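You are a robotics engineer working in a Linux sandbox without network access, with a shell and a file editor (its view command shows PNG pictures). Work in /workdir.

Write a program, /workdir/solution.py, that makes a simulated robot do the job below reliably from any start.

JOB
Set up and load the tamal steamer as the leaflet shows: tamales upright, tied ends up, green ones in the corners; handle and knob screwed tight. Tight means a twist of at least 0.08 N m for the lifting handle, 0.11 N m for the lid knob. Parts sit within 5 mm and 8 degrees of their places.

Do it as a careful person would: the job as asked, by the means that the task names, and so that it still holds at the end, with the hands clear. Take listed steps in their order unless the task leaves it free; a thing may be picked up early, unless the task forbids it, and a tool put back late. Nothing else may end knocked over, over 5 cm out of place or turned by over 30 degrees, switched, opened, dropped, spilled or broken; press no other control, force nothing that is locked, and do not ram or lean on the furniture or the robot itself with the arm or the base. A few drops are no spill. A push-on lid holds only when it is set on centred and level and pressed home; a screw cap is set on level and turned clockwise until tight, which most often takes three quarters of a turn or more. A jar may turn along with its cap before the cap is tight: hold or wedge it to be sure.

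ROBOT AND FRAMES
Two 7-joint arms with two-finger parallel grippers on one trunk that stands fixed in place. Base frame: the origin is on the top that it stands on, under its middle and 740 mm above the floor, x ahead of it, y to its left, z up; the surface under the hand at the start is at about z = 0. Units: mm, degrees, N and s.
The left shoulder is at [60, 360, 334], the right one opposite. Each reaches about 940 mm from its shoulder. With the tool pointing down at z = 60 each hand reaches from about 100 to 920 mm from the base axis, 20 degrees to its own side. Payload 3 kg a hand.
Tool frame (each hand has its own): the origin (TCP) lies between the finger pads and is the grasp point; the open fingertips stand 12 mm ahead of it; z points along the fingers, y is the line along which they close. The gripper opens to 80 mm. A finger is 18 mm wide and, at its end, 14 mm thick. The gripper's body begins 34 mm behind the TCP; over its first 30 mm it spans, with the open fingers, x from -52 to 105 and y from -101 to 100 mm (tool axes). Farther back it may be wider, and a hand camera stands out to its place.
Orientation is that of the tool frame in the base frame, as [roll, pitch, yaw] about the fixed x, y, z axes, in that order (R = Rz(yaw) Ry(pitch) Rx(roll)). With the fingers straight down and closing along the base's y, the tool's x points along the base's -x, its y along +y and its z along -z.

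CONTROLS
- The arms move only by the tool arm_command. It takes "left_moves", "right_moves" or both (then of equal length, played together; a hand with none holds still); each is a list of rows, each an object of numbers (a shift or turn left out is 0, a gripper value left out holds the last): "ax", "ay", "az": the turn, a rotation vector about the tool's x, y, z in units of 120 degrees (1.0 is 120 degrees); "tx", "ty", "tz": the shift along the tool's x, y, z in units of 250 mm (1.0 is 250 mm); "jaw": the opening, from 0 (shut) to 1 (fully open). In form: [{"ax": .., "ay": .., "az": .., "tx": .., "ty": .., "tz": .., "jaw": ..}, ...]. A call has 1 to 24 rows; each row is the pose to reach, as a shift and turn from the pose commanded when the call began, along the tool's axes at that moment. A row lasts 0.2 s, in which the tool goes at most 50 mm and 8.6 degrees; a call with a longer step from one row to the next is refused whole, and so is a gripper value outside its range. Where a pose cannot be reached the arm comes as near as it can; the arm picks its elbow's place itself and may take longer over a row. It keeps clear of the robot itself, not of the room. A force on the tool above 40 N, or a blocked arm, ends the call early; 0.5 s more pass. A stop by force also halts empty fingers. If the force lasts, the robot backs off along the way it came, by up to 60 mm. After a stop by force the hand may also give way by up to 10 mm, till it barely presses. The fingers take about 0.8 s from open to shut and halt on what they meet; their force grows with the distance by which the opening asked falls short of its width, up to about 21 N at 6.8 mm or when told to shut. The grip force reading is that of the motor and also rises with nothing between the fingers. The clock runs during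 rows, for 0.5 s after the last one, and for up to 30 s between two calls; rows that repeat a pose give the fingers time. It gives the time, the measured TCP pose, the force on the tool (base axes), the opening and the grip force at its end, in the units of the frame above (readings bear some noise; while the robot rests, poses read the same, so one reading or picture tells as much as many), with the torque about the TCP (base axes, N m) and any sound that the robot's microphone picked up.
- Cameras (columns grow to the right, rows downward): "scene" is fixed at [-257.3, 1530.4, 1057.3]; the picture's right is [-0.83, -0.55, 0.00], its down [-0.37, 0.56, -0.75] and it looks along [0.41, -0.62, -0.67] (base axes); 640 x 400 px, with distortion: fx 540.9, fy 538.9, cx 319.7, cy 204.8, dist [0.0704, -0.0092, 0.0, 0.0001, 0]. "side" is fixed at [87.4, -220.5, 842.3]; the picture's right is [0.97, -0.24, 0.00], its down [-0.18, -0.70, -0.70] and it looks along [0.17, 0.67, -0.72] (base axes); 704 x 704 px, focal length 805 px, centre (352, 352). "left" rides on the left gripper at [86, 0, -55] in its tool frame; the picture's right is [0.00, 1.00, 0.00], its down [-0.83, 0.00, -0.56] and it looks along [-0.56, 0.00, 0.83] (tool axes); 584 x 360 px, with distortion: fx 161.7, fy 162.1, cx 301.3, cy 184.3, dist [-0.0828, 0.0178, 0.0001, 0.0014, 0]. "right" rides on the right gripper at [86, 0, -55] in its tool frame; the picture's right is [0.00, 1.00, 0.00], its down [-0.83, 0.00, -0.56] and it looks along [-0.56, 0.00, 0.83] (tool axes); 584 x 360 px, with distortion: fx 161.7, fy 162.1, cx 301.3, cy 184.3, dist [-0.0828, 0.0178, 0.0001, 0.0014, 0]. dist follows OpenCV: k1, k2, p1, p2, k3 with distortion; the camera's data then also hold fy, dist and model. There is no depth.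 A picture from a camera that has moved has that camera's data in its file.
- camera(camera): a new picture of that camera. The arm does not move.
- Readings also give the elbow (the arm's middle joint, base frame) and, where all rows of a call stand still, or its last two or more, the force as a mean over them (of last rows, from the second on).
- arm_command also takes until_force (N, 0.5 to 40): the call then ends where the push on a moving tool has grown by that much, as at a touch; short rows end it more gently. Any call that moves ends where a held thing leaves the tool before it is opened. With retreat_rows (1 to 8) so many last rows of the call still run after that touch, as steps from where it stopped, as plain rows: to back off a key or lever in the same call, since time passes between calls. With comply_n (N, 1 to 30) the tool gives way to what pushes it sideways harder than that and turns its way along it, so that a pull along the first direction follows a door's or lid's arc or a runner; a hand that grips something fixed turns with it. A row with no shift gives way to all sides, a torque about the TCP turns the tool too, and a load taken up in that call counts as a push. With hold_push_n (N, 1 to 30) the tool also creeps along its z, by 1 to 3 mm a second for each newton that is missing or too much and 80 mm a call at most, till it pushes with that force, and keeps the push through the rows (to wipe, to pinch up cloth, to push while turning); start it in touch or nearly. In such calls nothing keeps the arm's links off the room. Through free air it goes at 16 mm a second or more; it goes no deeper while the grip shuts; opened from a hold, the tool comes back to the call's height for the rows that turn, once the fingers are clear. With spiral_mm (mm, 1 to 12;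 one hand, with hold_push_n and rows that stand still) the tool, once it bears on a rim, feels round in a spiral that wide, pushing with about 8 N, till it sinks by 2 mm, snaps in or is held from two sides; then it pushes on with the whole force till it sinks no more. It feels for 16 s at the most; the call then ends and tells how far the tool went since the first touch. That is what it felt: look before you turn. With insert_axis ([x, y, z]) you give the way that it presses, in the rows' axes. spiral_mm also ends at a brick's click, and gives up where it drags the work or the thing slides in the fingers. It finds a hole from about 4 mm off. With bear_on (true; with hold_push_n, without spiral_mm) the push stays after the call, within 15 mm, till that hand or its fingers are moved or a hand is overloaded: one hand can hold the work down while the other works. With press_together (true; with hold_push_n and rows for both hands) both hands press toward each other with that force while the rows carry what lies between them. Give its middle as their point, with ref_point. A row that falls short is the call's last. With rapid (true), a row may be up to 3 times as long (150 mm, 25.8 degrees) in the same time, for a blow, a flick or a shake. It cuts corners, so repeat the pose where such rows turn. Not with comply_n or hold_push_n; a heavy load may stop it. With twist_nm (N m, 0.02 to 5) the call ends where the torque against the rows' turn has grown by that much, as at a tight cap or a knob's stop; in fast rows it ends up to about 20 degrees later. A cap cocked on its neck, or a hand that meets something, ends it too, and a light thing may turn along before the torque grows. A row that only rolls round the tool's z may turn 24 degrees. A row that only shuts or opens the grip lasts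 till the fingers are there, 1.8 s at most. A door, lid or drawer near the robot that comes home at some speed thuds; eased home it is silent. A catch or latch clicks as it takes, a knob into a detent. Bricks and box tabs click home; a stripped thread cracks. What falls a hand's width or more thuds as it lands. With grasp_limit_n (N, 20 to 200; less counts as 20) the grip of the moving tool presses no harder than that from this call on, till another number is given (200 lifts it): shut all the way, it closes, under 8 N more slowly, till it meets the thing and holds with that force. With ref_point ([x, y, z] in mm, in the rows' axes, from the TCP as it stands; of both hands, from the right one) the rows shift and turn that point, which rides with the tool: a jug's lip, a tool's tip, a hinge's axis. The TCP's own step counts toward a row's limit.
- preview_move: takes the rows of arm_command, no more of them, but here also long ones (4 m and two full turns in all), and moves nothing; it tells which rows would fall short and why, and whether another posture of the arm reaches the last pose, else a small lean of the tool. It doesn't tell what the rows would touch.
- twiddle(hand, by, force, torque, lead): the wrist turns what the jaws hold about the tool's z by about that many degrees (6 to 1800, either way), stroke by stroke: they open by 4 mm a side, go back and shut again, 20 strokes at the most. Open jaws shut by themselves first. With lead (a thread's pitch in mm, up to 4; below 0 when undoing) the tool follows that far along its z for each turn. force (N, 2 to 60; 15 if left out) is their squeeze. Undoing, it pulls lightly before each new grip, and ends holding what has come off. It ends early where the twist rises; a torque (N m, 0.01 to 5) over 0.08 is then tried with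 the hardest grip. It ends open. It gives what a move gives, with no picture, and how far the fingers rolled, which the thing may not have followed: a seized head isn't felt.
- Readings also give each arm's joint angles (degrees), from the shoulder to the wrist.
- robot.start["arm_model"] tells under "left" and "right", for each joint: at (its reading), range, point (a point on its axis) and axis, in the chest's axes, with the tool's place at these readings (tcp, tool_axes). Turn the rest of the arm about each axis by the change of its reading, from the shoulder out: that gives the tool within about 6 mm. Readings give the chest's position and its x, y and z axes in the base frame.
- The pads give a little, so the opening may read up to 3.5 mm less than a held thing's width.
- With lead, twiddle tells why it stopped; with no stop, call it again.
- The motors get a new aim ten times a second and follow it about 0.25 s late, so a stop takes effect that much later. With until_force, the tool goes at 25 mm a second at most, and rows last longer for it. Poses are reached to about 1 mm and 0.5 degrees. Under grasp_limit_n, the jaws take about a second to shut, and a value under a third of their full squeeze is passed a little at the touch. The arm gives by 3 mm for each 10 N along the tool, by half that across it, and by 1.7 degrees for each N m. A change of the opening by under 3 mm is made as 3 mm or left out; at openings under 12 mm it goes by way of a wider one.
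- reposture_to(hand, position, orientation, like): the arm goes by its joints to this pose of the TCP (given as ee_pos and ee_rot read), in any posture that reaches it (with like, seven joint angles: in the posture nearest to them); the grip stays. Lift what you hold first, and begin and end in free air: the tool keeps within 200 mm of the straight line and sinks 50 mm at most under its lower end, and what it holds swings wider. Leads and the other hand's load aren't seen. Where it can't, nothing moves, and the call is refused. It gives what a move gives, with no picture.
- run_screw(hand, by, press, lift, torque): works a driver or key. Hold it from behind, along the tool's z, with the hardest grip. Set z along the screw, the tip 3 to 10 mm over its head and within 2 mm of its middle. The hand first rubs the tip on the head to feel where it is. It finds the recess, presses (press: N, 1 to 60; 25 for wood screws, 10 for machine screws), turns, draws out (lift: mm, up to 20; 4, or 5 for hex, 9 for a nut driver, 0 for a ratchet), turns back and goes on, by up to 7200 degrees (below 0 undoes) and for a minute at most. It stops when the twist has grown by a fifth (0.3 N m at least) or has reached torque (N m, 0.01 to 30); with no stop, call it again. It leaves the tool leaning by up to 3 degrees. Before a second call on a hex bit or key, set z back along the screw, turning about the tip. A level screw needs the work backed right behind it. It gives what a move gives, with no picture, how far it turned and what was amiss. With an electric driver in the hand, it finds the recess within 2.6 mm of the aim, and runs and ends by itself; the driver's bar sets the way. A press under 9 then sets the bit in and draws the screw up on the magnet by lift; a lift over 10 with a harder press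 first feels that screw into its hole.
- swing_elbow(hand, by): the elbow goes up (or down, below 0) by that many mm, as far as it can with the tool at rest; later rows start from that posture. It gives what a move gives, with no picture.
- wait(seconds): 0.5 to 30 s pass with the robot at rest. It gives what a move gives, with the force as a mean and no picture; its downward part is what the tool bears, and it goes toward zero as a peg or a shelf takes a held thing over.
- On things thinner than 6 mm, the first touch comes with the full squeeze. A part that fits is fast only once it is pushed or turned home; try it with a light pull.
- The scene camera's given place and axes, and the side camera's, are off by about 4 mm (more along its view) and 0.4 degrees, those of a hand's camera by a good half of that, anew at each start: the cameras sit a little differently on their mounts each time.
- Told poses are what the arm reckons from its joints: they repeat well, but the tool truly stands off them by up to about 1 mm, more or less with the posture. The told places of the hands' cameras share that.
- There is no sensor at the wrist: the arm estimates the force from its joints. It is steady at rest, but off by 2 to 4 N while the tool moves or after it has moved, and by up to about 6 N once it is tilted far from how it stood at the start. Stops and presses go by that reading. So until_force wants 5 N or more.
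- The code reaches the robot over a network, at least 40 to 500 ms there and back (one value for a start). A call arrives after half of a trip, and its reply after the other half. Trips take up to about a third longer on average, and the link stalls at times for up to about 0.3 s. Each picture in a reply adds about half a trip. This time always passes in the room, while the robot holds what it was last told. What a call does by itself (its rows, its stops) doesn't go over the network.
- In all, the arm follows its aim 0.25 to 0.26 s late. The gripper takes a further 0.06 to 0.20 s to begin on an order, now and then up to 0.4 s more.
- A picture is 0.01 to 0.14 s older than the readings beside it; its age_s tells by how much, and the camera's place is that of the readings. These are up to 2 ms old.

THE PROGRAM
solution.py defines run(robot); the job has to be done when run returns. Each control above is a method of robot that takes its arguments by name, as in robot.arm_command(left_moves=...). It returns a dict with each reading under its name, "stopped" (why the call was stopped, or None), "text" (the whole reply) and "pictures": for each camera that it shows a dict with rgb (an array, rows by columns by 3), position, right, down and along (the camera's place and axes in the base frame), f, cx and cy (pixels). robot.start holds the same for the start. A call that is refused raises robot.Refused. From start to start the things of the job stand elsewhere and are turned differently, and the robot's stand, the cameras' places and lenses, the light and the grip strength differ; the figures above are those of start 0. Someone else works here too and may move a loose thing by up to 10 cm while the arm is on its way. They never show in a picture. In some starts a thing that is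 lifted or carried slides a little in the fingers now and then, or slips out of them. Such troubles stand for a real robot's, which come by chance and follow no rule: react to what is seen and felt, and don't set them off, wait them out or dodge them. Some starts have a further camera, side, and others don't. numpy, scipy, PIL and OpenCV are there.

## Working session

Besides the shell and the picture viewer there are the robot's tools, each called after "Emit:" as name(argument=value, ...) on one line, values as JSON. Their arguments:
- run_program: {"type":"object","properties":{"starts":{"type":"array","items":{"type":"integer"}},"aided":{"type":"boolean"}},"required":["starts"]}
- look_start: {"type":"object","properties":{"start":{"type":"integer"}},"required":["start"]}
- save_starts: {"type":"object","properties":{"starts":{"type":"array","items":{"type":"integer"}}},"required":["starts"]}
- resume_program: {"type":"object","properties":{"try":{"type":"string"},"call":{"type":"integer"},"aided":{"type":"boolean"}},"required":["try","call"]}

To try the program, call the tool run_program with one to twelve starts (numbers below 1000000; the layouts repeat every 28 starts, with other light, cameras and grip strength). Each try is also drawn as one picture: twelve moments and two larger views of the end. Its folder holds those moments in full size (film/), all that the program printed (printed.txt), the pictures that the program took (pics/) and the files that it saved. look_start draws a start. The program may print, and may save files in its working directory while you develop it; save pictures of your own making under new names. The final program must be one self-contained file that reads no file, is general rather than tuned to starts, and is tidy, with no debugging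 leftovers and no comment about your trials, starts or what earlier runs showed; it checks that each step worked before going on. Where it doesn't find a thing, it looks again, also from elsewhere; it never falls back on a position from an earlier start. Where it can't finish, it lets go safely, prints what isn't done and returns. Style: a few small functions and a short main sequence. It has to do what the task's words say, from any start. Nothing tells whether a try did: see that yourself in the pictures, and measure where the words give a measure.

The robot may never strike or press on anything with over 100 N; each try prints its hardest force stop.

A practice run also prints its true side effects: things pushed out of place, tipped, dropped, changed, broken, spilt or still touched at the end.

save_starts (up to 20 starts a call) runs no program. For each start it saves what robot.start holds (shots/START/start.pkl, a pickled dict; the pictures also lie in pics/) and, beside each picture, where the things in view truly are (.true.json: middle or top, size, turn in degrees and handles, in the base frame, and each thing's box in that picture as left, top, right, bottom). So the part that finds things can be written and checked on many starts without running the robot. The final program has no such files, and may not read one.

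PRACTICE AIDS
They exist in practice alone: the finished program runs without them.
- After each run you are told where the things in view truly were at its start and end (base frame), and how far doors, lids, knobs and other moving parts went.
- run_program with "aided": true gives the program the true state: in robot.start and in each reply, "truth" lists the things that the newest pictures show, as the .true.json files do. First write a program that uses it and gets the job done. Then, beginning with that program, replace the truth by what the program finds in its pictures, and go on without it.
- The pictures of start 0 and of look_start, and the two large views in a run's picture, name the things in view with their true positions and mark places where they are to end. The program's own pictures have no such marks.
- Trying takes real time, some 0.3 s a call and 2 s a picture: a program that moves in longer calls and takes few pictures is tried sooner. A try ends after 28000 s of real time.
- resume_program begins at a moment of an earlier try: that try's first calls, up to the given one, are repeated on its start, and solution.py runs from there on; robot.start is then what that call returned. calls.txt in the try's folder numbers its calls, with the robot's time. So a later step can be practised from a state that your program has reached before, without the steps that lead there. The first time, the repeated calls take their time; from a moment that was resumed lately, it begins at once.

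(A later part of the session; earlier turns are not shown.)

Emit:
run_program(starts=[0,3,6], aided=true)

```text
start 0: the program ran to its end; ended at 670 s after 375 calls; force stops 0; side effects: none; picture: runs/026_start0/film.png
truly, at the start (base frame, mm): tamal steamer pot middle [358.0, 552.0, 49.0], turned -101.0 degrees; steaming rack middle [178.0, 944.0, 25.0], turned -111.0 degrees; silver divider middle [340.0, 734.0, 33.0], turned 0.0 degrees; red divider middle [340.0, 802.0, 33.0], turned 0.0 degrees; silver divider middle [340.0, 700.0, 33.0], turned 0.0 degrees; red divider middle [340.0, 768.0, 33.0], turned 0.0 degrees; banana-leaf tamal middle [378.0, 365.0, 28.0], turned -93.0 degrees; banana-leaf tamal middle [379.0, 300.0, 28.0], turned -88.0 degrees; banana-leaf tamal middle [380.0, 227.0, 28.0], turned -91.0 degrees; banana-leaf tamal middle [380.0, 161.0, 28.0], turned -86.0 degrees; corn-husk tamal middle [243.0, 369.0, 28.0], turned -87.0 degrees; corn-husk tamal middle [244.0, 295.0, 28.0], turned -92.0 degrees; corn-husk tamal middle [245.0, 228.0, 28.0], turned -89.0 degrees; corn-husk tamal middle [245.0, 153.0, 28.0], turned -94.0 degrees; domed steamer lid middle [491.0, 951.0, 34.0], turned -107.0 degrees; lifting handle middle [195.0, 780.0, 39.0], turned -90.0 degrees
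truly, at the end (base frame, mm): tamal steamer pot middle [358.0, 552.0, 49.0], turned -101.0 degrees; steaming rack middle [358.0, 554.0, 29.0], turned -145.0 degrees; silver divider middle [335.0, 557.0, 51.0], turned 79.0 degrees; red divider middle [362.0, 575.0, 51.0], turned -11.0 degrees; silver divider middle [381.0, 548.0, 51.0], turned 79.0 degrees; red divider middle [353.0, 529.0, 51.0], turned -11.0 degrees; banana-leaf tamal middle [496.0, 188.0, 14.0], turned 180.0 degrees; banana-leaf tamal middle [541.0, 151.0, 14.0], turned -18.0 degrees; banana-leaf tamal middle [413.0, 587.0, 73.0], turned -102.0 degrees; banana-leaf tamal middle [324.0, 606.0, 73.0], turned -102.0 degrees; corn-husk tamal middle [243.0, 369.0, 28.0], turned -87.0 degrees; corn-husk tamal middle [244.0, 295.0, 28.0], turned -92.0 degrees; corn-husk tamal middle [245.0, 228.0, 28.0], turned -89.0 degrees; corn-husk tamal middle [245.0, 153.0, 28.0], turned -94.0 degrees; domed steamer lid middle [491.0, 951.0, 34.0], turned -107.0 degrees; lifting handle middle [358.0, 554.0, 81.0], turned -92.0 degrees
Trouble with a green tamal: the grip missed.
Trouble with a green tamal: the grip missed.
Trouble with a green tamal: the grip missed.
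Trouble with a green tamal: the grip missed.
Not done: a green tamal, a green tamal, a corn tamal, a corn tamal, a corn tamal, a corn tamal, the lid, the knob, tightening the knob

start 3: the program ran to its end; ended at 740 s after 433 calls; force stops 0; side effects: none; picture: runs/026_start3/film.png
truly, at the start (base frame, mm): tamal steamer pot middle [356.0, 555.0, 49.0], turned -88.0 degrees; steaming rack middle [220.0, 939.0, 25.0], turned -105.0 degrees; silver divider middle [340.0, 734.0, 33.0], turned 0.0 degrees; red divider middle [340.0, 802.0, 33.0], turned 0.0 degrees; silver divider middle [340.0, 700.0, 33.0], turned 0.0 degrees; red divider middle [340.0, 768.0, 33.0], turned 0.0 degrees; banana-leaf tamal middle [409.0, 369.0, 28.0], turned -95.0 degrees; banana-leaf tamal middle [407.0, 304.0, 28.0], turned -90.0 degrees; banana-leaf tamal middle [405.0, 231.0, 28.0], turned -93.0 degrees; banana-leaf tamal middle [403.0, 165.0, 28.0], turned -88.0 degrees; corn-husk tamal middle [274.0, 378.0, 28.0], turned -89.0 degrees; corn-husk tamal middle [272.0, 304.0, 28.0], turned -94.0 degrees; corn-husk tamal middle [270.0, 237.0, 28.0], turned -91.0 degrees; corn-husk tamal middle [268.0, 163.0, 28.0], turned -96.0 degrees; domed steamer lid middle [449.0, 933.0, 34.0], turned -95.0 degrees; lifting handle middle [195.0, 780.0, 39.0], turned -90.0 degrees
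truly, at the end (base frame, mm): tamal steamer pot middle [356.0, 554.0, 49.0], turned -88.0 degrees; steaming rack middle [357.0, 553.0, 29.0], turned -149.0 degrees; silver divider middle [333.0, 552.0, 51.0], turned 92.0 degrees; red divider middle [355.0, 577.0, 51.0], turned 3.0 degrees; silver divider middle [380.0, 555.0, 51.0], turned 92.0 degrees; red divider middle [357.0, 530.0, 51.0], turned 2.0 degrees; banana-leaf tamal middle [404.0, 510.0, 73.0], turned -88.0 degrees; banana-leaf tamal middle [313.0, 506.0, 73.0], turned -88.0 degrees; banana-leaf tamal middle [399.0, 600.0, 73.0], turned -87.0 degrees; banana-leaf tamal middle [308.0, 596.0, 73.0], turned -88.0 degrees; corn-husk tamal middle [274.0, 378.0, 28.0], turned -89.0 degrees; corn-husk tamal middle [357.0, 505.0, 73.0], turned 3.0 degrees; corn-husk tamal middle [352.0, 603.0, 73.0], turned 2.0 degrees; corn-husk tamal middle [310.0, 551.0, 73.0], turned -88.0 degrees; domed steamer lid middle [449.0, 933.0, 34.0], turned -95.0 degrees; lifting handle middle [357.0, 553.0, 81.0], turned -100.0 degrees
Trouble with a corn tamal: the arm fell short of a pose.
Trouble with a corn tamal: the arm fell short of a pose.
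Trouble with a corn tamal: the arm fell short of a pose.
Trouble with a corn tamal: the arm fell short of a pose.
Not done: a corn tamal, the lid, the knob, tightening the knob

start 6: the program ran to its end; ended at 352 s after 168 calls; force stops 0; side effects: none; picture: runs/026_start6/film.png
truly, at the start (base frame, mm): tamal steamer pot middle [354.0, 587.0, 49.0], turned -90.0 degrees; steaming rack middle [268.0, 967.0, 25.0], turned -70.0 degrees; silver divider middle [340.0, 734.0, 33.0], turned 0.0 degrees; red divider middle [340.0, 802.0, 33.0], turned 0.0 degrees; silver divider middle [340.0, 700.0, 33.0], turned 0.0 degrees; red divider middle [340.0, 768.0, 33.0], turned 0.0 degrees; banana-leaf tamal middle [411.0, 335.0, 28.0], turned -115.0 degrees; banana-leaf tamal middle [386.0, 274.0, 28.0], turned -110.0 degrees; banana-leaf tamal middle [359.0, 207.0, 28.0], turned -113.0 degrees; banana-leaf tamal middle [334.0, 146.0, 28.0], turned -108.0 degrees; corn-husk tamal middle [288.0, 391.0, 28.0], turned -109.0 degrees; corn-husk tamal middle [260.0, 322.0, 28.0], turned -114.0 degrees; corn-husk tamal middle [234.0, 259.0, 28.0], turned -111.0 degrees; corn-husk tamal middle [206.0, 191.0, 28.0], turned -116.0 degrees; domed steamer lid middle [490.0, 952.0, 34.0], turned -97.0 degrees; lifting handle middle [195.0, 780.0, 39.0], turned -90.0 degrees
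truly, at the end (base frame, mm): tamal steamer pot middle [372.0, 589.0, 49.0], turned -81.0 degrees; steaming rack middle [373.0, 590.0, 29.0], turned -94.0 degrees; silver divider middle [340.0, 734.0, 33.0], turned 0.0 degrees; red divider middle [340.0, 802.0, 33.0], turned 0.0 degrees; silver divider middle [340.0, 700.0, 33.0], turned 0.0 degrees; red divider middle [340.0, 768.0, 33.0], turned 0.0 degrees; banana-leaf tamal middle [411.0, 335.0, 28.0], turned -115.0 degrees; banana-leaf tamal middle [386.0, 274.0, 28.0], turned -110.0 degrees; banana-leaf tamal middle [359.0, 207.0, 28.0], turned -113.0 degrees; banana-leaf tamal middle [334.0, 146.0, 28.0], turned -108.0 degrees; corn-husk tamal middle [288.0, 391.0, 28.0], turned -109.0 degrees; corn-husk tamal middle [260.0, 322.0, 28.0], turned -114.0 degrees; corn-husk tamal middle [234.0, 259.0, 28.0], turned -111.0 degrees; corn-husk tamal middle [206.0, 191.0, 28.0], turned -116.0 degrees; domed steamer lid middle [490.0, 952.0, 34.0], turned -97.0 degrees; lifting handle middle [373.0, 590.0, 81.0], turned -75.0 degrees
Trouble with the rack: it slipped out of the fingers.
Trouble with a silver divider: the arm fell short of a pose.
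Trouble with a silver divider: the fingers met something.
Trouble with a silver divider: the fingers met something.
Trouble with a silver divider: the fingers met something.
Not done: a silver divider, a silver divider, a red divider, a red divider, a green tamal, a green tamal, a green tamal, a green tamal, a corn tamal, a corn tamal, a corn tamal, a corn tamal, the lid, the knob, tightening the knob
```

```bash
cd /workdir; sed -n '/== a green tamal/,$p' runs/026_start0/trace.txt | grep "#\|!!\|==" | cut -c1-150; echo; grep -B3 -A1 "fell short" runs/026_start3/trace.txt | head -12 | cut -c1-220;  echo; grep -B6 -A8 "fell short" runs/026_start6/trace.txt | cut -c1-220
```

```text
== a green tamal {'colour': 'green', 'cell': (-45.5, 45.5), 'axis': 0}
   # tamales 4
   # spot [505.75, 170.0, 0.0, -89.35]
   # close [380.93, 162.18, 13.59, 4.33]
   # pinch 18.2 20.4 8.2
   # standing [498.0, 139.92, 0.0, 51.79]
   # pinch 18.2 20.7 7.1
   # pot [358.32, 552.61, 0.0, -11.1]
   # tuft 0.9599999785423279
== a green tamal {'colour': 'green', 'cell': (45.5, 45.5), 'axis': 0}
   # tamales 3
   # close [383.7, 243.23, 13.94, 15.82]
   # pinch 18.2 20.4 6.6
   # standing [497.03, 139.79, 0.0, 49.16]
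   # pinch 18.2 20.4 7.5
   # pot [357.78, 551.77, 0.0, -11.11]
   # tuft 1.0
== a green tamal {'colour': 'green', 'cell': (-45.5, -45.5), 'axis': 0}
   # tamales 2
   # close [379.55, 300.7, 14.0, 2.62]
   # pinch 18.2 20.4 7.6
   # standing [501.04, 182.12, 0.0, 0.16]
   # pinch 18.2 18.4 0.1
   # pinch 17.0 17.3 0.0
   # pinch 15.5 15.3 0.1
   # pinch 13.5 13.3 0.2
!! Trouble with a green tamal: the grip missed.
   # pot [358.07, 552.28, 0.0, -11.09]
   # tuft 0.0
   # tamales 2
   # close [500.14, 191.91, 0.0, 88.32]
   # close [500.04, 191.66, 0.13, 88.26]
   # pinch 18.2 20.7 7.7
   # standing [507.2, 209.4, 0.0, 2.95]
   # pinch 18.2 18.4 0.2
   # pinch 17.0 16.7 0.1
   # pinch 15.5 15.6 0.1
   # pinch 13.5 13.6 0.1
!! Trouble with a green tamal: the grip missed.
   # pot [358.24, 552.54, 0.0, -11.06]
   # tuft 0.0
   # tamales 2
   # close [507.74, 213.49, 1.44, -91.53]
   # close [507.93, 213.37, 0.98, -91.63]
   # pinch 18.2 20.4 7.2
   # standing [509.51, 180.09, 0.0, -6.67]
   # pinch 18.2 18.4 0.1
   # pinch 17.0 17.3 0.0
   # pinch 15.5 15.3 0.1
   # pinch 13.5 13.3 0.1
!! Trouble with a green tamal: the grip missed.
   # pot [358.21, 552.39, 0.0, -11.09]
   # tuft 0.0
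   # tamales 1
   # close [379.18, 366.62, 14.0, -2.71]
   # pinch 18.2 20.4 7.1
   # standing [497.87, 202.56, 0.0, 9.54]
   # pinch 18.2 18.4 0.1
   # pinch 17.0 17.3 0.0
   # pinch 15.5 15.3 0.0
   # pinch 13.5 13.3 0.0
!! Trouble with a green tamal: the grip missed.
   # pot [358.71, 552.68, 0.0, -11.1]
   # tuft 0.0
!! Not done: a green tamal, a green tamal, a corn tamal, a corn tamal, a corn tamal, a corn tamal, the lid, the knob, tightening the knob

   look 58
660 r travel<rake n20 295.9,307.6,310.1 y-78 l17 F -1.1,0.6,-1.1 T -0.03 w 29.6 0.1 q 119,39,-64,93,53,62,119
662 r travel<park n2 295.0,308.2,362.4 y-78 l17 F -1.4,0.3,-1.3 T -0.04 w 29.6 0.0 q 122,43,-75,88,58,72,119
!! Trouble with a corn tamal: the arm fell short of a pose.
662 l jaws<release n1 328.9,759.7,305.7 y-90 l34 F -0.9,-0.3,0.0 T -0.26 w 80.0 0.1 q -66,-18,11,151,-40,24,-111
--
   look 61
682 r travel<rake n4 291.5,325.9,352.4 y-80 l18 F -1.5,0.6,-1.4 T -0.06 w 29.6 0.1 q 123,56,-84,85,72,80,119
682 r travel<park n1 291.3,326.0,354.7 y-80 l18 F -0.6,-0.4,-1.5 T -0.07 w 29.6 0.1 q 123,56,-84,84,71,80,119
!! Trouble with a corn tamal: the arm fell short of a pose.
684 l jaws<release n1 329.4,759.6,305.8 y-90 l34 F -1.0,0.4,0.3 T -0.08 w 80.0 0.0 q 36,-82,-68,146,-100,97,-89
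--

271 l travel<look_down n2 380.6,783.9,210.2 y0 l34 F 1.9,1.1,-2.0 T -0.03 w 79.7 0.1 q -21,21,-26,111,-16,74,-40
272 l travel<look_down n3 381.6,699.3,209.9 y0 l34 F 1.3,1.3,-1.5 T 0.28 w 79.7 0.1 q -15,12,-24,123,-17,74,-31
274 l travel<look_down n3 382.0,699.7,105.9 y0 l34 F 2.3,0.3,-1.1 T 0.08 w 79.7 0.1 q -17,24,-22,124,-14,61,-30
   look 24
   # plate [341.57, 699.89, 60.0, 0.02]
277 l travel<take n5 377.7,695.7,92.5 y-1 l0 F 0.3,-15.1,12.2 T -0.06 w 24.5 7.6 q -32,14,-14,144,10,24,-54
!! Trouble with a silver divider: the arm fell short of a pose.
279 l jaws<release n1 377.5,689.7,92.6 y-1 l0 F 1.4,0.2,-0.7 T -0.07 w 34.8 0.1 q -31,13,-14,145,10,24,-54
281 l recover n4 377.0,697.1,230.7 y-0 l0 F 1.8,-0.2,-2.1 T -0.13 w 34.8 0.0 q -29,-6,-18,142,-4,44,-44
285 l travel<look_down n13 354.8,643.4,206.5 y91 l33 F 1.0,-1.1,0.8 T 0.05 w 79.9 0.1 q -33,2,-19,135,22,72,26
286 l travel<look_down n1 354.9,644.2,174.1 y90 l34 F 0.2,-1.5,0.0 T 0.01 w 79.9 0.1 q -33,7,-19,135,24,68,23
   look 25
   # pot [372.11, 588.19, 0.0, 9.68]
   # ridge [0.44, 0.69] [0.01, 0.06, 0.23] 2
288 l travel<look_down n1 355.4,642.9,208.6 y90 l34 F 3.0,0.9,-0.2 T -0.33 w 79.9 0.0 q -33,2,-19,134,22,73,26
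```

```bash
cd /workdir && sed -n '/== the rack/,$p' runs/026_start3/trace.txt | grep "#\|!!\|==" | grep -v "close\|pot \[\|==" | cut -c4-120 | paste -sd' ' | sed 's/# /\n/g' | paste - - - | cut -c1-230
```

```text
	rack [354.75, 552.21, 24.4, 74.59] 	stroke None 0.0 [355.0, 552.3, 111.4] -101.5 
head 1.0 	rack [355.06, 550.91, 24.4, 73.56] 	stroke None 0.0 [354.7, 550.6, 110.2] -102.4 
rack [354.63, 548.95, 24.4, 72.97] 	stroke None 0.0 [354.9, 550.5, 110.3] -101.8 	rack [355.34, 550.57, 24.4, 72.72] 
stroke None 0.0 [354.6, 550.9, 110.2] -102.4 	rack [354.95, 549.39, 24.4, 72.47] 	stroke stopped in row 15 (left hand): the torque grew by the amount asked; the commanded pose is now the measured o 
rack [356.84, 551.27, 24.4, 31.54] 	head 1.0 	rack [356.56, 551.76, 24.4, 31.57] 
plate [340.01, 698.88, 60.0, 0.2] 	ridge [0.96, 0.99] [0.19, 0.36, 0.53] 0 	plate [339.83, 732.84, 60.0, 0.22] 
ridge [1.0, 1.0] [0.36, 0.46, 0.95] 0 	plate [339.92, 767.01, 60.0, 0.06] 	ridge [1.0, 1.0] [0.16, 0.23, 0.42] 0 
plate [339.87, 801.16, 60.0, 0.08] 	ridge [1.0, 1.0] [0.27, 0.35, 0.39] -1 	tamales 4 
pinch 18.2 19.4 11.2 	standing [528.8, 167.28, 0.0, 54.36] 	pinch 18.2 19.4 10.2 
tuft 1.0 	tamales 3 	pinch 18.2 19.6 12.1 
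standing [531.2, 168.21, 0.0, 28.57] 	pinch 18.2 19.6 8.8 	tuft 1.0 
tamales 2 	pinch 18.2 19.4 7.4 	standing [529.37, 168.39, 0.0, 25.35] 
pinch 18.2 19.1 7.5 	tuft 1.0 	tamales 1 
pinch 18.2 19.2 7.5 	standing [527.83, 168.79, 0.0, 29.39] 	pinch 18.2 19.2 7.2 
tuft 1.0 	tamales 4 	pinch 18.2 21.9 23.0 
standing [529.79, 170.09, 0.0, 14.36] 	pinch 18.2 21.6 23.2 	tuft 1.0 
tamales 3 	pinch 18.2 21.8 23.0 	standing [529.13, 171.45, 0.0, 18.05] 
pinch 18.2 21.6 22.8 	tuft 1.0 	tamales 2 
pinch 18.2 21.9 23.0 	standing [531.25, 167.7, 0.0, 119.17] 	pinch 18.2 21.7 22.8 
tuft 1.0 	tamales 1 Trouble with a corn tamal: the arm fell short of a pose. 	tuft 0.0 
tamales 1 Trouble with a corn tamal: the arm fell short of a pose. 	tuft 0.0 	tamales 1 Trouble with a corn tamal: the arm fell short of a pose. 
tuft 0.0 	tamales 1 Trouble with a corn tamal: the arm fell short of a pose. 	tuft 0.0 Not done: a corn tamal, the lid, the knob, tightening the knob
```

```bash
cd /workdir && wc -l src/*.py && cat src/arm.py
```

```text
  197 src/arm.py
   66 src/dev.py
  389 src/job.py
  365 src/see.py
 1017 total
"""Sets up and loads the tamal steamer with the left arm and the camera on its hand."""
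from collections import namedtuple
from functools import partial
from types import SimpleNamespace

import cv2
import numpy as np
from scipy.optimize import least_squares
from scipy.spatial.transform import Rotation

UP = np.array([0.0, 0.0, 1.0])
SHOULDER = np.array([60.0, 360.0, 334.0])
CAMERA = np.array([86.0, 0.0, -55.0])
OVERHEAD = 34.0


class Trouble(Exception):
    pass


# Geometry. A pose is (x, y, z, yaw); models are lists of convex solids, given by their corners.

def turn(axis, degrees):
    return Rotation.from_euler(axis, degrees, degrees=True).as_matrix()


def heading(yaw):
    return np.array([np.cos(np.radians(yaw)), np.sin(np.radians(yaw)), 0.0])


def bearing(point):
    return np.degrees(np.arctan2(point[1] - SHOULDER[1], point[0] - SHOULDER[0]))


def wrap(angle, middle=0.0, period=360):
    return (angle - middle + period / 2) % period - period / 2 + middle


def at(point, z):
    return np.array([point[0], point[1], z], float)


def apart(one, other):
    return np.hypot(one[0] - other[0], one[1] - other[1])


def tool_axes(yaw, lean):
    """Fingers down and closing across yaw; lean tips the wrist toward yaw, away from the camera's side."""
    return turn("z", yaw) @ turn("y", lean) @ np.diag([-1.0, 1.0, -1.0])


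def overhead(camera, yaw):
    """The tool's pose and opening with which the hand camera looks straight down from that point."""
    return np.asarray(camera, float) - tool_axes(yaw, OVERHEAD) @ CAMERA, yaw, OVERHEAD, 80


def placed(points, pose):
    return points @ turn("z", pose[3]).T + pose[:3]


def circle(radius, z, count=48, depth=None):
    angle = np.arange(count) * 2 * np.pi / count
    return np.c_[radius * np.cos(angle), (depth or radius) * np.sin(angle), np.full(count, z)]


def lathe(*sections, count=48, flatten=1.0):
    return np.vstack([circle(flatten * radius, z, count, radius) for radius, z in sections])


def tube(one, other, radius):
    ball = lathe(*[(radius * np.cos(a), radius * np.sin(a)) for a in (-1.2, -0.6, 0, 0.6, 1.2)], count=12)
    return np.vstack([ball + one, ball + other])


def box(x, y, z, spacing=1000):
    ticks = [np.linspace(low, high, 2 + int((high - low) / spacing)) for low, high in (x, y, z)]
    return np.stack(np.meshgrid(*ticks), -1).reshape(-1, 3)


# Motion

class Arm:
    def __init__(self, robot, side):
        self.robot, self.side, self.reply = robot, side, robot.start
        self.yaw, self.mount, self.table, self.taken_at = 0.0, np.zeros(6), np.full(3, 180.0), None
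        self.adopt()

    def read(self, name):
        return self.reply[f"{self.side}_{name}"]

    def measured(self):
        return np.array(self.read("ee_pos"), float), turn("xyz", self.read("ee_rot"))

    def adopt(self, yaw_near=None):
        """Takes the measured pose as the commanded one."""
        self.pos, self.rot = self.measured()
        self.goal = self.pos
        self.yaw = wrap(np.degrees(np.arctan2(-self.rot[0, 1], self.rot[1, 1])), self.yaw if yaw_near is None else yaw_near)
        self.lean = np.degrees(np.arctan2(self.rot[2, 0], -self.rot[2, 2]))

    def row(self, pos, rot):
        shift = self.rot.T @ (pos - self.pos) / 250
        twist = Rotation.from_matrix(self.rot.T @ rot).as_rotvec(degrees=True) / 120
        return dict(zip(("tx", "ty", "tz", "ax", "ay", "az"), map(float, [*shift, *twist])))

    def send(self, rows, **options):
        self.reply = self.robot.arm_command(**{f"{self.side}_moves": rows}, **options)
        stopped = self.reply["stopped"]
        if stopped:
            self.adopt()
            if "left the tool" in stopped:
                self.taken_at = None
                raise Trouble("it slipped out of the fingers")
        return stopped

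    def arrive(self, waypoint):
        """Checks that the waypoint was reached and corrects a share of the error with the next move."""
        self.goal, (self.yaw, self.lean) = waypoint[:3], waypoint[3:]
        pos, rot = self.measured()
        aimed = tool_axes(self.yaw, self.lean)
        gap = Rotation.from_matrix(aimed.T @ rot).as_rotvec(degrees=True)
        if np.linalg.norm(pos - self.goal) > 6 or np.linalg.norm(gap) > 3:
            self.adopt()
            raise Trouble("the arm fell short of a pose")
        self.pos = self.goal + 0.3 * (pos - self.goal)
        self.rot = aimed @ Rotation.from_rotvec(0.3 * gap, degrees=True).as_matrix()

    def move(self, pos=None, yaw=None, lean=None, jaw=None, step=40, **options):
        """A straight move. With until_force it tells whether it ended at a touch."""
        here = np.r_[self.goal, self.yaw, self.lean]
        way = np.r_[self.goal if pos is None else pos, self.yaw if yaw is None else yaw, self.lean if lean is None else lean] - here
        count = max(1, int(np.ceil(max(np.linalg.norm(way[:3]) / step, np.hypot(*way[3:]) / 7.5))))
        path = [here + way * (k + 1) / count for k in range(count)]
        for first in range(0, count, 24):
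            part = path[first:first + 24]
            rows = [self.row(p[:3], tool_axes(*p[3:])) for p in part]
            if jaw is not None:
                rows[0]["jaw"] = jaw / 80
            if self.send(rows, **options):
                if "until_force" in options:
                    return True
                raise Trouble("the hand met something on its way")
            self.arrive(part[-1])
        return False

    def rise(self, height):
        if self.goal[2] < height - 2:
            self.move(at(self.goal, height))

    def lower(self, pos, step=5, force=10):
        """A move that ends at a touch; a touch counts when it is felt twice."""
        for _ in range(2):
            if not self.move(pos, step=step, until_force=force):
                return

    def travel(self, pos, yaw=0.0, lean=0.0, jaw=None, above=210):
        """Up, across and down; a short way is taken directly."""
        if apart(pos, self.goal) > 30 or abs(yaw - self.yaw) > 30:
            self.rise(above)
            self.move(at(pos, max(above, pos[2])), yaw, lean, jaw)
        if np.linalg.norm(np.r_[pos - self.goal, yaw - self.yaw, lean - self.lean]) > 0.05:
            self.move(pos, yaw, lean, jaw)

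    def straighten_elbow(self):
        if abs(self.read("joint angles")[2]) > 35:
            self.rise(270)
            neutral = [-bearing(self.goal), 0, 0, 150, 0, 60, self.yaw - bearing(self.goal)]
            self.reply = self.robot.reposture_to(hand=self.side, position=self.read("ee_pos"), orientation=self.read("ee_rot"),
                                                 like=[float(angle) for angle in neutral])
            self.adopt()

    def jaws(self, opening):
        self.send([{"jaw": opening / 80}])
        return self.read("gripper_width")

    def grip(self, pos, width, ask=0.0):
        """Goes down round a thing of that width and closes on it."""
        self.lower(pos)
        if np.linalg.norm(self.goal - pos) > 2.5:
            raise Trouble("the fingers met something")
        if abs(self.jaws(ask) - width) > min(3.5, 0.55 * width):
            raise Trouble("the grip missed")
        self.taken_at = (self.goal, self.yaw, self.lean)

    def release(self, margin=10):
        self.taken_at = None
        self.jaws(min(80, self.read("gripper_width") + margin))

    def look(self):
        picture = self.robot.camera(camera=self.side)["pictures"][self.side]
        return View(picture, self.measured(), self.read("gripper_width"), self.mount, self.table)

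    def look_down(self, camera, yaw=0.0, above=210):
        self.travel(*overhead(camera, yaw), above)
        return self.look()
```

```bash
cd /workdir && cat src/see.py
```

```text
# Pictures

def ramp(value, zero, one):
    return np.clip((value - zero) / (one - zero), 0, 1)


def sample(image, pixels):
    pixels = np.asarray(pixels, np.float32).reshape(len(pixels), -1, 2)
    return cv2.remap(image, pixels, None, cv2.INTER_LINEAR, borderMode=cv2.BORDER_CONSTANT)


class View:
    """One picture of the hand camera, with colours relative to the table's."""

    def __init__(self, picture, tool, opening, mount, table):
        self.picture, self.tool = picture, tool
        self.matrix = np.array([[picture["f"], 0, picture["cx"]], [0, picture["fy"], picture["cy"]], [0, 0, 1.0]])
        self.remount(mount)
        self.r, self.g, self.b = cv2.split(np.float32(np.asarray(picture["rgb"]) / table))
        self.free = np.zeros_like(self.r)
        self.free[2:int(picture["cy"] + 0.72 * picture["fy"]), 2:-2] = 1
        for side in (1, -1):
            for part in FINGER:
                corners = self.project(tool[0] + ((part + [0, opening / 2, 0]) * [1, side, 1]) @ tool[1].T)
                cv2.fillConvexPoly(self.free, cv2.convexHull(np.int32(corners.round())), 0)

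    def remount(self, mount):
        told = np.array([self.picture[axis] for axis in ("right", "down", "along")], float)
        self.place = self.picture["position"] + mount[:3] @ told
        self.axes = Rotation.from_rotvec(mount[3:], degrees=True).as_matrix() @ told

    def flat(self, points):
        seen = (points - self.place) @ self.axes.T
        return np.clip(seen[..., :2] / np.maximum(seen[..., 2:], 1e-3), -4, 4)

    def project(self, points):
        x, y = np.moveaxis(self.flat(points), -1, 0)
        k1, k2, p1, p2, k3 = self.picture["dist"]
        rr = x * x + y * y
        gain = 1 + rr * (k1 + rr * (k2 + rr * k3))
        bent = [x * gain + 2 * p1 * x * y + p2 * (rr + 2 * x * x), y * gain + p1 * (rr + 2 * y * y) + 2 * p2 * x * y]
        return np.stack(bent, -1) * self.matrix.diagonal()[:2] + self.matrix[:2, 2]

    def plan(self, feature, centre, half, pitch=1.0):
        """The feature as seen from straight above on the level of centre, and the place of each cell."""
        ticks = np.arange(-int(half / pitch), int(half / pitch) + 1) * pitch
        points = np.stack(np.meshgrid(ticks, ticks, [0.0], indexing="ij"), -1)[:, :, 0] + centre[:3]
        return sample(feature, self.project(points)), points

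    def values(self, feature, points):
        return sample(feature, self.project(points))


def table_colour(view):
    colours = np.asarray(view.picture["rgb"])[view.free > 0]
    low, high = np.percentile(colours.sum(1), (55, 85))
    return np.median(colours[(colours.sum(1) >= low) & (colours.sum(1) <= high)], 0)


def ratio(low, high):
    return (low + 0.02) / (high + 0.02)


def blue(view):
    return ramp(ratio(view.r, view.b), 0.8, 0.55) * ramp(ratio(view.g, view.b), 1.0, 0.85)


def red(view):
    return ramp(ratio(view.g, view.r), 0.6, 0.45)


def green(view):
    leaf = ramp(ratio(view.r, view.g), 1.0, 0.88) * ramp(ratio(view.b, view.g), 0.9, 0.75)
    return cv2.morphologyEx(leaf, cv2.MORPH_CLOSE, np.ones((7, 7), np.uint8))


def corn(view):
    hue = ratio(view.g, view.r)
    return ramp(hue, 0.76, 0.83) * ramp(hue, 1.08, 1.0) * ramp(ratio(view.b, view.g), 0.86, 0.78)


def wood(view):
    return ramp(ratio(view.b, view.r), 0.8, 0.65) * ramp(ratio(view.g, view.r), 0.92, 0.84) * (1 - red(view))


def black(view):
    return ramp(np.maximum(view.r, view.b) / np.percentile(view.g[view.free > 0], 75), 0.6, 0.4)


def thin_dark(image, size):
    around = cv2.morphologyEx(image, cv2.MORPH_CLOSE, cv2.getStructuringElement(cv2.MORPH_ELLIPSE, (size, size)))
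    return (around - image) / (around + 0.05)


def dim(view):
    return -view.r


def leafy(view):
    return 2 * view.g - view.r - view.b


def outline(view, solids, pose):
    """Model points on the visible silhouette of convex solids, with their outward directions in the picture."""
    flats = [np.float32(view.flat(placed(solid, pose))) for solid in solids]
    orders = [cv2.convexHull(flat, returnPoints=False)[:, 0] for flat in flats]
    points, normals = [], []
    for k, solid in enumerate(solids):
        loop = solid[np.r_[orders[k], orders[k][0]]]
        length = np.r_[0, np.cumsum(np.linalg.norm(np.diff(view.project(placed(loop, pose)), axis=0), axis=1))]
        marks = np.arange(0, length[-1], max(1.5, length[-1] / 300))
        here, ahead = (np.stack([np.interp(marks + d, length, c) for c in loop.T], 1) for d in (0, 0.3))
        pixels = view.project(placed(here, pose))
        along = view.project(placed(ahead, pose)) - pixels
        keep = sample(view.free, pixels)[:, 0] > 0.99
        for other in set(range(len(solids))) - {k}:
            hull = flats[other][orders[other]]
            keep &= [cv2.pointPolygonTest(hull, tuple(p), True) < -0.004 for p in view.flat(placed(here, pose))]
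        points.append(here[keep])
        normals.append((along[:, ::-1] * [1, -1] / (np.linalg.norm(along, axis=1, keepdims=True) + 1e-9))[keep])
    return np.vstack(points), np.vstack(normals)


def steepest_drop(feature, pixels, normals, reach):
    offsets = np.arange(-reach, reach + 0.1, 0.25)
    rays = pixels[:, None] + offsets[:, None] * normals[:, None]
    drop = sample(feature, rays - 0.75 * normals[:, None]) - sample(feature, rays + 0.75 * normals[:, None])
    best = np.argmax(drop * np.exp(-0.5 * (offsets / reach) ** 2), 1)
    weight = np.maximum(drop, 0) ** 3 * (abs(offsets - offsets[best, None]) <= 1.25) + 1e-12
    return (weight * offsets).sum(1) / weight.sum(1), drop[np.arange(len(drop)), best]


def fit(view, feature, solids, pose, free=(0, 1), reaches=(7, 4, 2.5)):
    """Lays a model's silhouette on the places where the feature drops. Gives the pose and the share that agrees."""
    pose, free = np.array(pose, float), list(free)
    for reach in reaches:
        points, normals = outline(view, solids, pose)
        if len(points) < 20:
            return pose, 0.0
        pixels = view.project(placed(points, pose))
        offset, drop = steepest_drop(feature, pixels, normals, reach)
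        sure = ramp(drop, 0.02, max(0.05, np.median(drop)))

        def misses(values):
            pose[free] = values[1:]
            return ((view.project(placed(points, pose)) - pixels) * normals).sum(1) + values[0] - offset

        guess = np.r_[0, pose[free]]
        best = least_squares(lambda v: np.r_[sure * misses(v), 2 * v[0], 0.02 * (v - guess)], guess, loss="cauchy", f_scale=reach / 6)
        agreed = np.mean((abs(misses(best.x)) < 1.2) & (drop > 0.03))
    return pose, agreed


def template(solid_list, yaw, pitch):
    """Weights that reward a band inside a model's outline, seen from above, and punish one outside it."""
    half = int(max(np.linalg.norm(solid[:, :2], axis=1).max() for solid in solid_list) / pitch) + 8
    shape = np.zeros((2 * half + 1, 2 * half + 1), np.uint8)
    for solid in solid_list:
        corners = placed(solid, [0, 0, 0, yaw])[:, 1::-1] / pitch + half
        cv2.fillConvexPoly(shape, cv2.convexHull(np.int32(corners.round())), 1)
    inside, outside = (cv2.distanceTransform(side, cv2.DIST_L2, 3) for side in (shape, 1 - shape))
    inside, outside = (inside > 1) & (inside < 9), (outside > 1) & (outside < 6)
    return inside / inside.sum() - outside / outside.sum()


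def candidates(view, thing, near, half, pitch=2.0):
    """Poses at which the thing's colour fills its outline, the best first."""
    mask, points = view.plan(thing.colour(view) * view.free, at(near, near[2] + thing.level), half + 110, pitch)
    scores = np.array([cv2.filter2D(mask, -1, template(thing.rough, yaw, pitch), borderType=cv2.BORDER_CONSTANT) for yaw in thing.yaws])
    best = scores.max(0) * (np.abs(points[..., :2] - near[:2]).max(2) <= half)
    for _ in range(8):
        cell = np.unravel_index(np.argmax(best), best.shape)
        if best[cell] < 0.4:
            return
        yield np.r_[at(points[cell], near[2]), thing.yaws[np.argmax(scores[(slice(None), *cell)])]]
        best[np.linalg.norm(points - points[cell], axis=2) < 42] = 0


def find_all(view, thing, near, half):
    """Poses at which the thing's outline fits the picture and each of its solids shows its colour."""
    free = (0, 1, 3) if len(thing.yaws) > 1 else (0, 1)
    colour, found = thing.colour(view), []
    for guess in candidates(view, thing, near, half):
        pose, agreed = fit(view, thing.edge(view), thing.solids, guess, free)
        filled = min(view.values(colour, placed((solid + solid.mean(0)) / 2, pose)).mean() for solid in thing.solids)
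        if agreed > 0.6 and filled > 0.55 and all(apart(pose, other) > 30 for other in found):
            found.append(pose)
    return found


def find_lying(view, near, half, colour):
    """The lying tamal nearest to that place, with the height of what it lies on."""
    found = find_all(view, tamal(colour, False), near, half)
    if not found:
        return None
    pose = fit(view, leafy(view), LYING, min(found, key=partial(apart, near)), (0, 1, 2, 3), (4, 2.5, 2.5))[0]
    return fit(view, leafy(view), LYING, np.r_[at(pose, np.clip(pose[2], 0, BOARD)), pose[3]], (0, 1, 3), (2.5,))[0]


def find_upright(view, near, half, colour):
    return min(find_all(view, tamal(colour, True), at(near, 0), half), key=partial(apart, near), default=None)


def find_pot(view, near, half):
    """The pot's middle from its rim, and its yaw from its two grips."""
    bars = np.array([[side * x, y, 81.4] for side in (1, -1) for x, y in [(120, -14), (120, 0), (120, 14), (111, 27), (111, -27)]])
    lines = thin_dark(view.r, 11) * view.free
    for pose in [near] * (len(near) == 4) + list(candidates(view, POT, at(near, 0), half)):
        pose = fit(view, dim(view), POT.rough, pose)[0]
        match = [view.values(lines, placed(bars, np.r_[pose[:3], yaw])).mean() for yaw in range(-90, 90)]
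        pose, agreed = fit(view, dim(view), POT.solids, np.r_[pose[:3], np.argmax(match) - 90], (0, 1, 3), (4, 2.5, 2.5))
        if max(match) > 0.25 and agreed > 0.5:
            return pose
    return None


def find_lid(view, near, half):
    """The lid by its outline and its bare boss; from close by, the boss gives the middle."""
    for pose in find_all(view, LID, near, half):
        if view.values(blue(view), placed(circle(4, 58), pose)).mean() < 0.6 < view.values(blue(view), placed(circle(25, 53), pose)).mean():
            centre, agreed = fit(view, view.r - 0.3 * view.b, BOSS, pose, reaches=(6, 3, 2))
            return centre if agreed > 0.6 else pose
    return None


def stands_free(view, pose, radius, z):
    return view.values(black(view) + 1 - view.free, placed(circle(radius, z), pose)).mean() < 0.4


def find_handle(view, near, half):
    for pose in find_all(view, HANDLE, at(near, 0), half):
        if stands_free(view, pose, 26, 68) and view.values(wood(view), placed(circle(15, 8), pose)).mean() > 0.25:
            return pose
    return None


def find_knob(view, near, half):
    return next((pose for pose in find_all(view, KNOB, near, half) if stands_free(view, pose, 34, 20)), None)


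def find_stand(view, near, half):
    """The middle of the two red dividers in their stand."""
    for pose in candidates(view, RED_PAIR, at(near, 0), half):
        pose, agreed = fit(view, RED_PAIR.edge(view), RED_PAIR.solids, pose, (0, 1, 3), (10, 7, 4, 2.5))
        if agreed > 0.4:
            return pose
    return None


def find_top_edge(view, near, silver):
    """A standing divider seen from right above: a bright line with two slots, or a red line with two ends."""
    feature = view.g if silver else view.r - view.g
    stations, across = np.arange(-40, 41, 2.0) * (1 if silver else 1.6), np.arange(-12, 12.1, 0.25)
    grid = np.stack(np.meshgrid(stations, across, [0.0], indexing="ij"), -1)[:, :, 0]
    strip = view.values(feature, placed(grid, near))
    ridge = cv2.blur(strip, (9, 1)) - np.maximum(*(np.roll(cv2.blur(strip, (9, 1)), shift, 1) for shift in (14, -14)))
    offsets = across[16:-16][np.argmax(ridge[:, 16:-16], 1)]
    line = least_squares(lambda v: v[0] + v[1] * stations - offsets, [np.median(offsets), 0], loss="cauchy", f_scale=0.4)
    if np.mean(abs(line.fun) < 1) < 0.7:
        return None
    pose = np.r_[placed(np.array([0, line.x[0], 0]), near), near[3] + np.degrees(line.x[1])]
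    ticks, shifts = np.arange(-100, 100.1, 0.25), np.arange(-14, 14.01, 0.1)
    profile = cv2.GaussianBlur(view.values(feature, placed(np.outer(ticks, [1, 0, 0]), pose)), (1, 9), 0)[:, 0]
    level = np.log(np.maximum(profile, 0) + 0.1)
    marks = [(19, 0.5), (23.5, -1), (28, 0.5)] if silver else [(75, 1), (77, -1)]
    score = sum(weight * np.interp(shifts + side * x, ticks, level) for x, weight in marks for side in (1, -1))
    if score.max() < 0.25:
        return None
    weight = np.maximum(score - 0.7 * score.max(), 0) * (abs(shifts - shifts[np.argmax(score)]) < 2.5)
    return np.r_[pose[:3] + heading(pose[3]) * np.average(shifts, weights=weight), pose[3]]


def guess_rack(view, near, half):
    """The pose and apparent scale at which the rack's rings of holes cover most dark spots."""
    grey, points = view.plan(view.g, near, half + 75)
    spots = view.plan(view.free, near, half + 75)[0] * thin_dark(grey, 9)
    options = []
    for scale in np.arange(0.92, 1.07, 0.02):
        radius = np.hypot(*np.mgrid[-75:76, -75:76]) / scale
        kernel = np.cos((radius - 21.2) * 2 * np.pi / 13.7) * (radius > 14.4) * (radius < 69.2)
        score = cv2.filter2D(spots, -1, kernel, borderType=cv2.BORDER_CONSTANT)
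        options.append((score.max(), scale, np.argmax(score)))
    _, scale, cell = max(options)
    poses = [np.r_[points.reshape(-1, 3)[cell], yaw] for yaw in range(180)]
    return max(poses, key=lambda p: sample(spots, (placed(scale * HOLES, p) - points[0, 0])[:, 1::-1]).sum()), scale


def find_rack(view, near, half):
    """The rack's pose, with the numbers and the pixels of the holes that were seen."""
    pose, scale = guess_rack(view, near, half)
    values = np.r_[pose[[0, 1, 3]], scale]
    patch = box((-4, 4), (-4, 4), (0, 0), 0.5)
    patch = patch[np.linalg.norm(patch, axis=1) < 4.2]

    def holes(v):
        return placed(v[3] * HOLES, [v[0], v[1], near[2], v[2]])

    for _ in range(3):
        cells = holes(values)[:, None] + patch
        grey = view.values(view.g, cells)
        weight = np.maximum(np.percentile(grey, 45, axis=1, keepdims=True) - grey, 1e-6)
        found = (cells * weight[..., None]).sum(1) / weight.sum(1)[:, None]
        good = (grey.min(1) < 0.85 * np.percentile(grey, 75, axis=1)) & (view.values(view.free, cells).min(1) > 0.99)
        if good.sum() < 30:
            return None
        values = least_squares(lambda v: (holes(v) - found)[good].ravel(), values, loss="cauchy", f_scale=0.4).x
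    good &= np.linalg.norm(holes(values) - found, axis=1) < 1.2
    pose[[0, 1, 3]] = values[:3]
    return (pose, good, view.project(found[good])) if good.sum() >= 30 else None


def rack_pose(view, near, half):
    sighting = find_rack(view, near, half)
    return sighting and sighting[0]


def solve_mount(views, sightings):
    """The camera's error on its mount that makes all sightings of the rack agree."""
    pose = sightings[-1][0]

    def misses(values):
        holes = placed(HOLES, [values[6], values[7], pose[2], values[8]])
        errors = [0.3 * values[:3], 3 * values[3:6]]
        for view, (own, good, pixels) in zip(views, sightings):
            view.remount(values[:6])
            twin = holes if np.cos(np.radians(own[3] - pose[3])) > 0 else 2 * holes.mean(0) - holes
            errors.append((view.project(twin[good]) - pixels).ravel())
        return np.concatenate(errors)

    best = least_squares(misses, np.r_[np.zeros(6), pose[[0, 1, 3]]], loss="soft_l1", f_scale=0.3)
    return best.x[:6], np.median(abs(misses(best.x)))


# The parts, in millimetres

BOARD, RACK_TOP, RACK_SEAT, LID_SEAT = 14.0, 20.2, 24.4, 90.0
Thing = namedtuple("Thing", "solids rough level colour edge yaws")

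FINGER = [box((-10, 10), (-1, 16), (-10, 13)), np.vstack([box((-11, 11), (0, 20), (-8, -4)), box((-14, 14), (10, 44), (-34, -30))])]
HOLES = np.vstack([circle(21.2 + 13.7 * ring, 0, 10 + 6 * ring) for ring in range(4)])
POT_BODY = [lathe((90, 2), (94.2, 96.4), (91.8, 98.8), count=96)]
POT_GRIPS = [tube([side * x0, y0, 81.4], [side * x1, y1, 81.4], 3.3) for side in (1, -1)
             for x0, y0, x1, y1 in [(95, 27.5, 112, 27.5), (95, -27.5, 112, -27.5), (120, -19.5, 120, 19.5)]]
LID_SOLIDS = [lathe((86, 0), (96, 8.4), (96, 11.4)), lathe((85.3, 12), (85.3, 42.8), (10, 54))]
BOSS = [lathe((8.7, 56.2), (8.7, 58.2)), lathe((2.2, 55), (2.2, 68))]
HANDLE_HEAD = [lathe((11.7, 55.5), (11.7, 72.4), (8.7, 76))]
KNOB_SOLIDS = [lathe((10.7, 0), (10.7, 14)), lathe((16.5, 15.4), (16.5, 26), (15, 27.5))]
RED_PLATES = [box((-76, 76), (y - 1.5, y + 1.5), (25, 60)) for y in (-17, 17)]
UPRIGHT = [lathe((15.8, 0), (18.1, 5), (18.6, 42), (17.8, 57), (15.8, 67), (8.4, 79), count=24, flatten=0.85),
           lathe((8.4, 79), (13, 97.5), count=24, flatten=0.82)]
LYING = [solid[:, ::-1] + [-49, 0, 14.5] for solid in UPRIGHT]

POT = Thing(POT_BODY + POT_GRIPS, POT_BODY, 97, blue, dim, [0])
LID = Thing(LID_SOLIDS, LID_SOLIDS[1:], 43, blue, dim, [0])
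HANDLE = Thing(HANDLE_HEAD, HANDLE_HEAD, 68, black, dim, [0])
KNOB = Thing(KNOB_SOLIDS, KNOB_SOLIDS, 22, black, dim, [0])
RED_PAIR = Thing(RED_PLATES, [np.vstack(RED_PLATES)], 55, red, lambda view: view.r - 1.5 * view.g, range(-90, 90, 6))


def tamal(colour, upright):
    if upright:
        return Thing(UPRIGHT, UPRIGHT, 60, colour, leafy, range(0, 180, 30))
    return Thing(LYING, LYING, 18, colour, leafy, range(-180, 180, 10))
```

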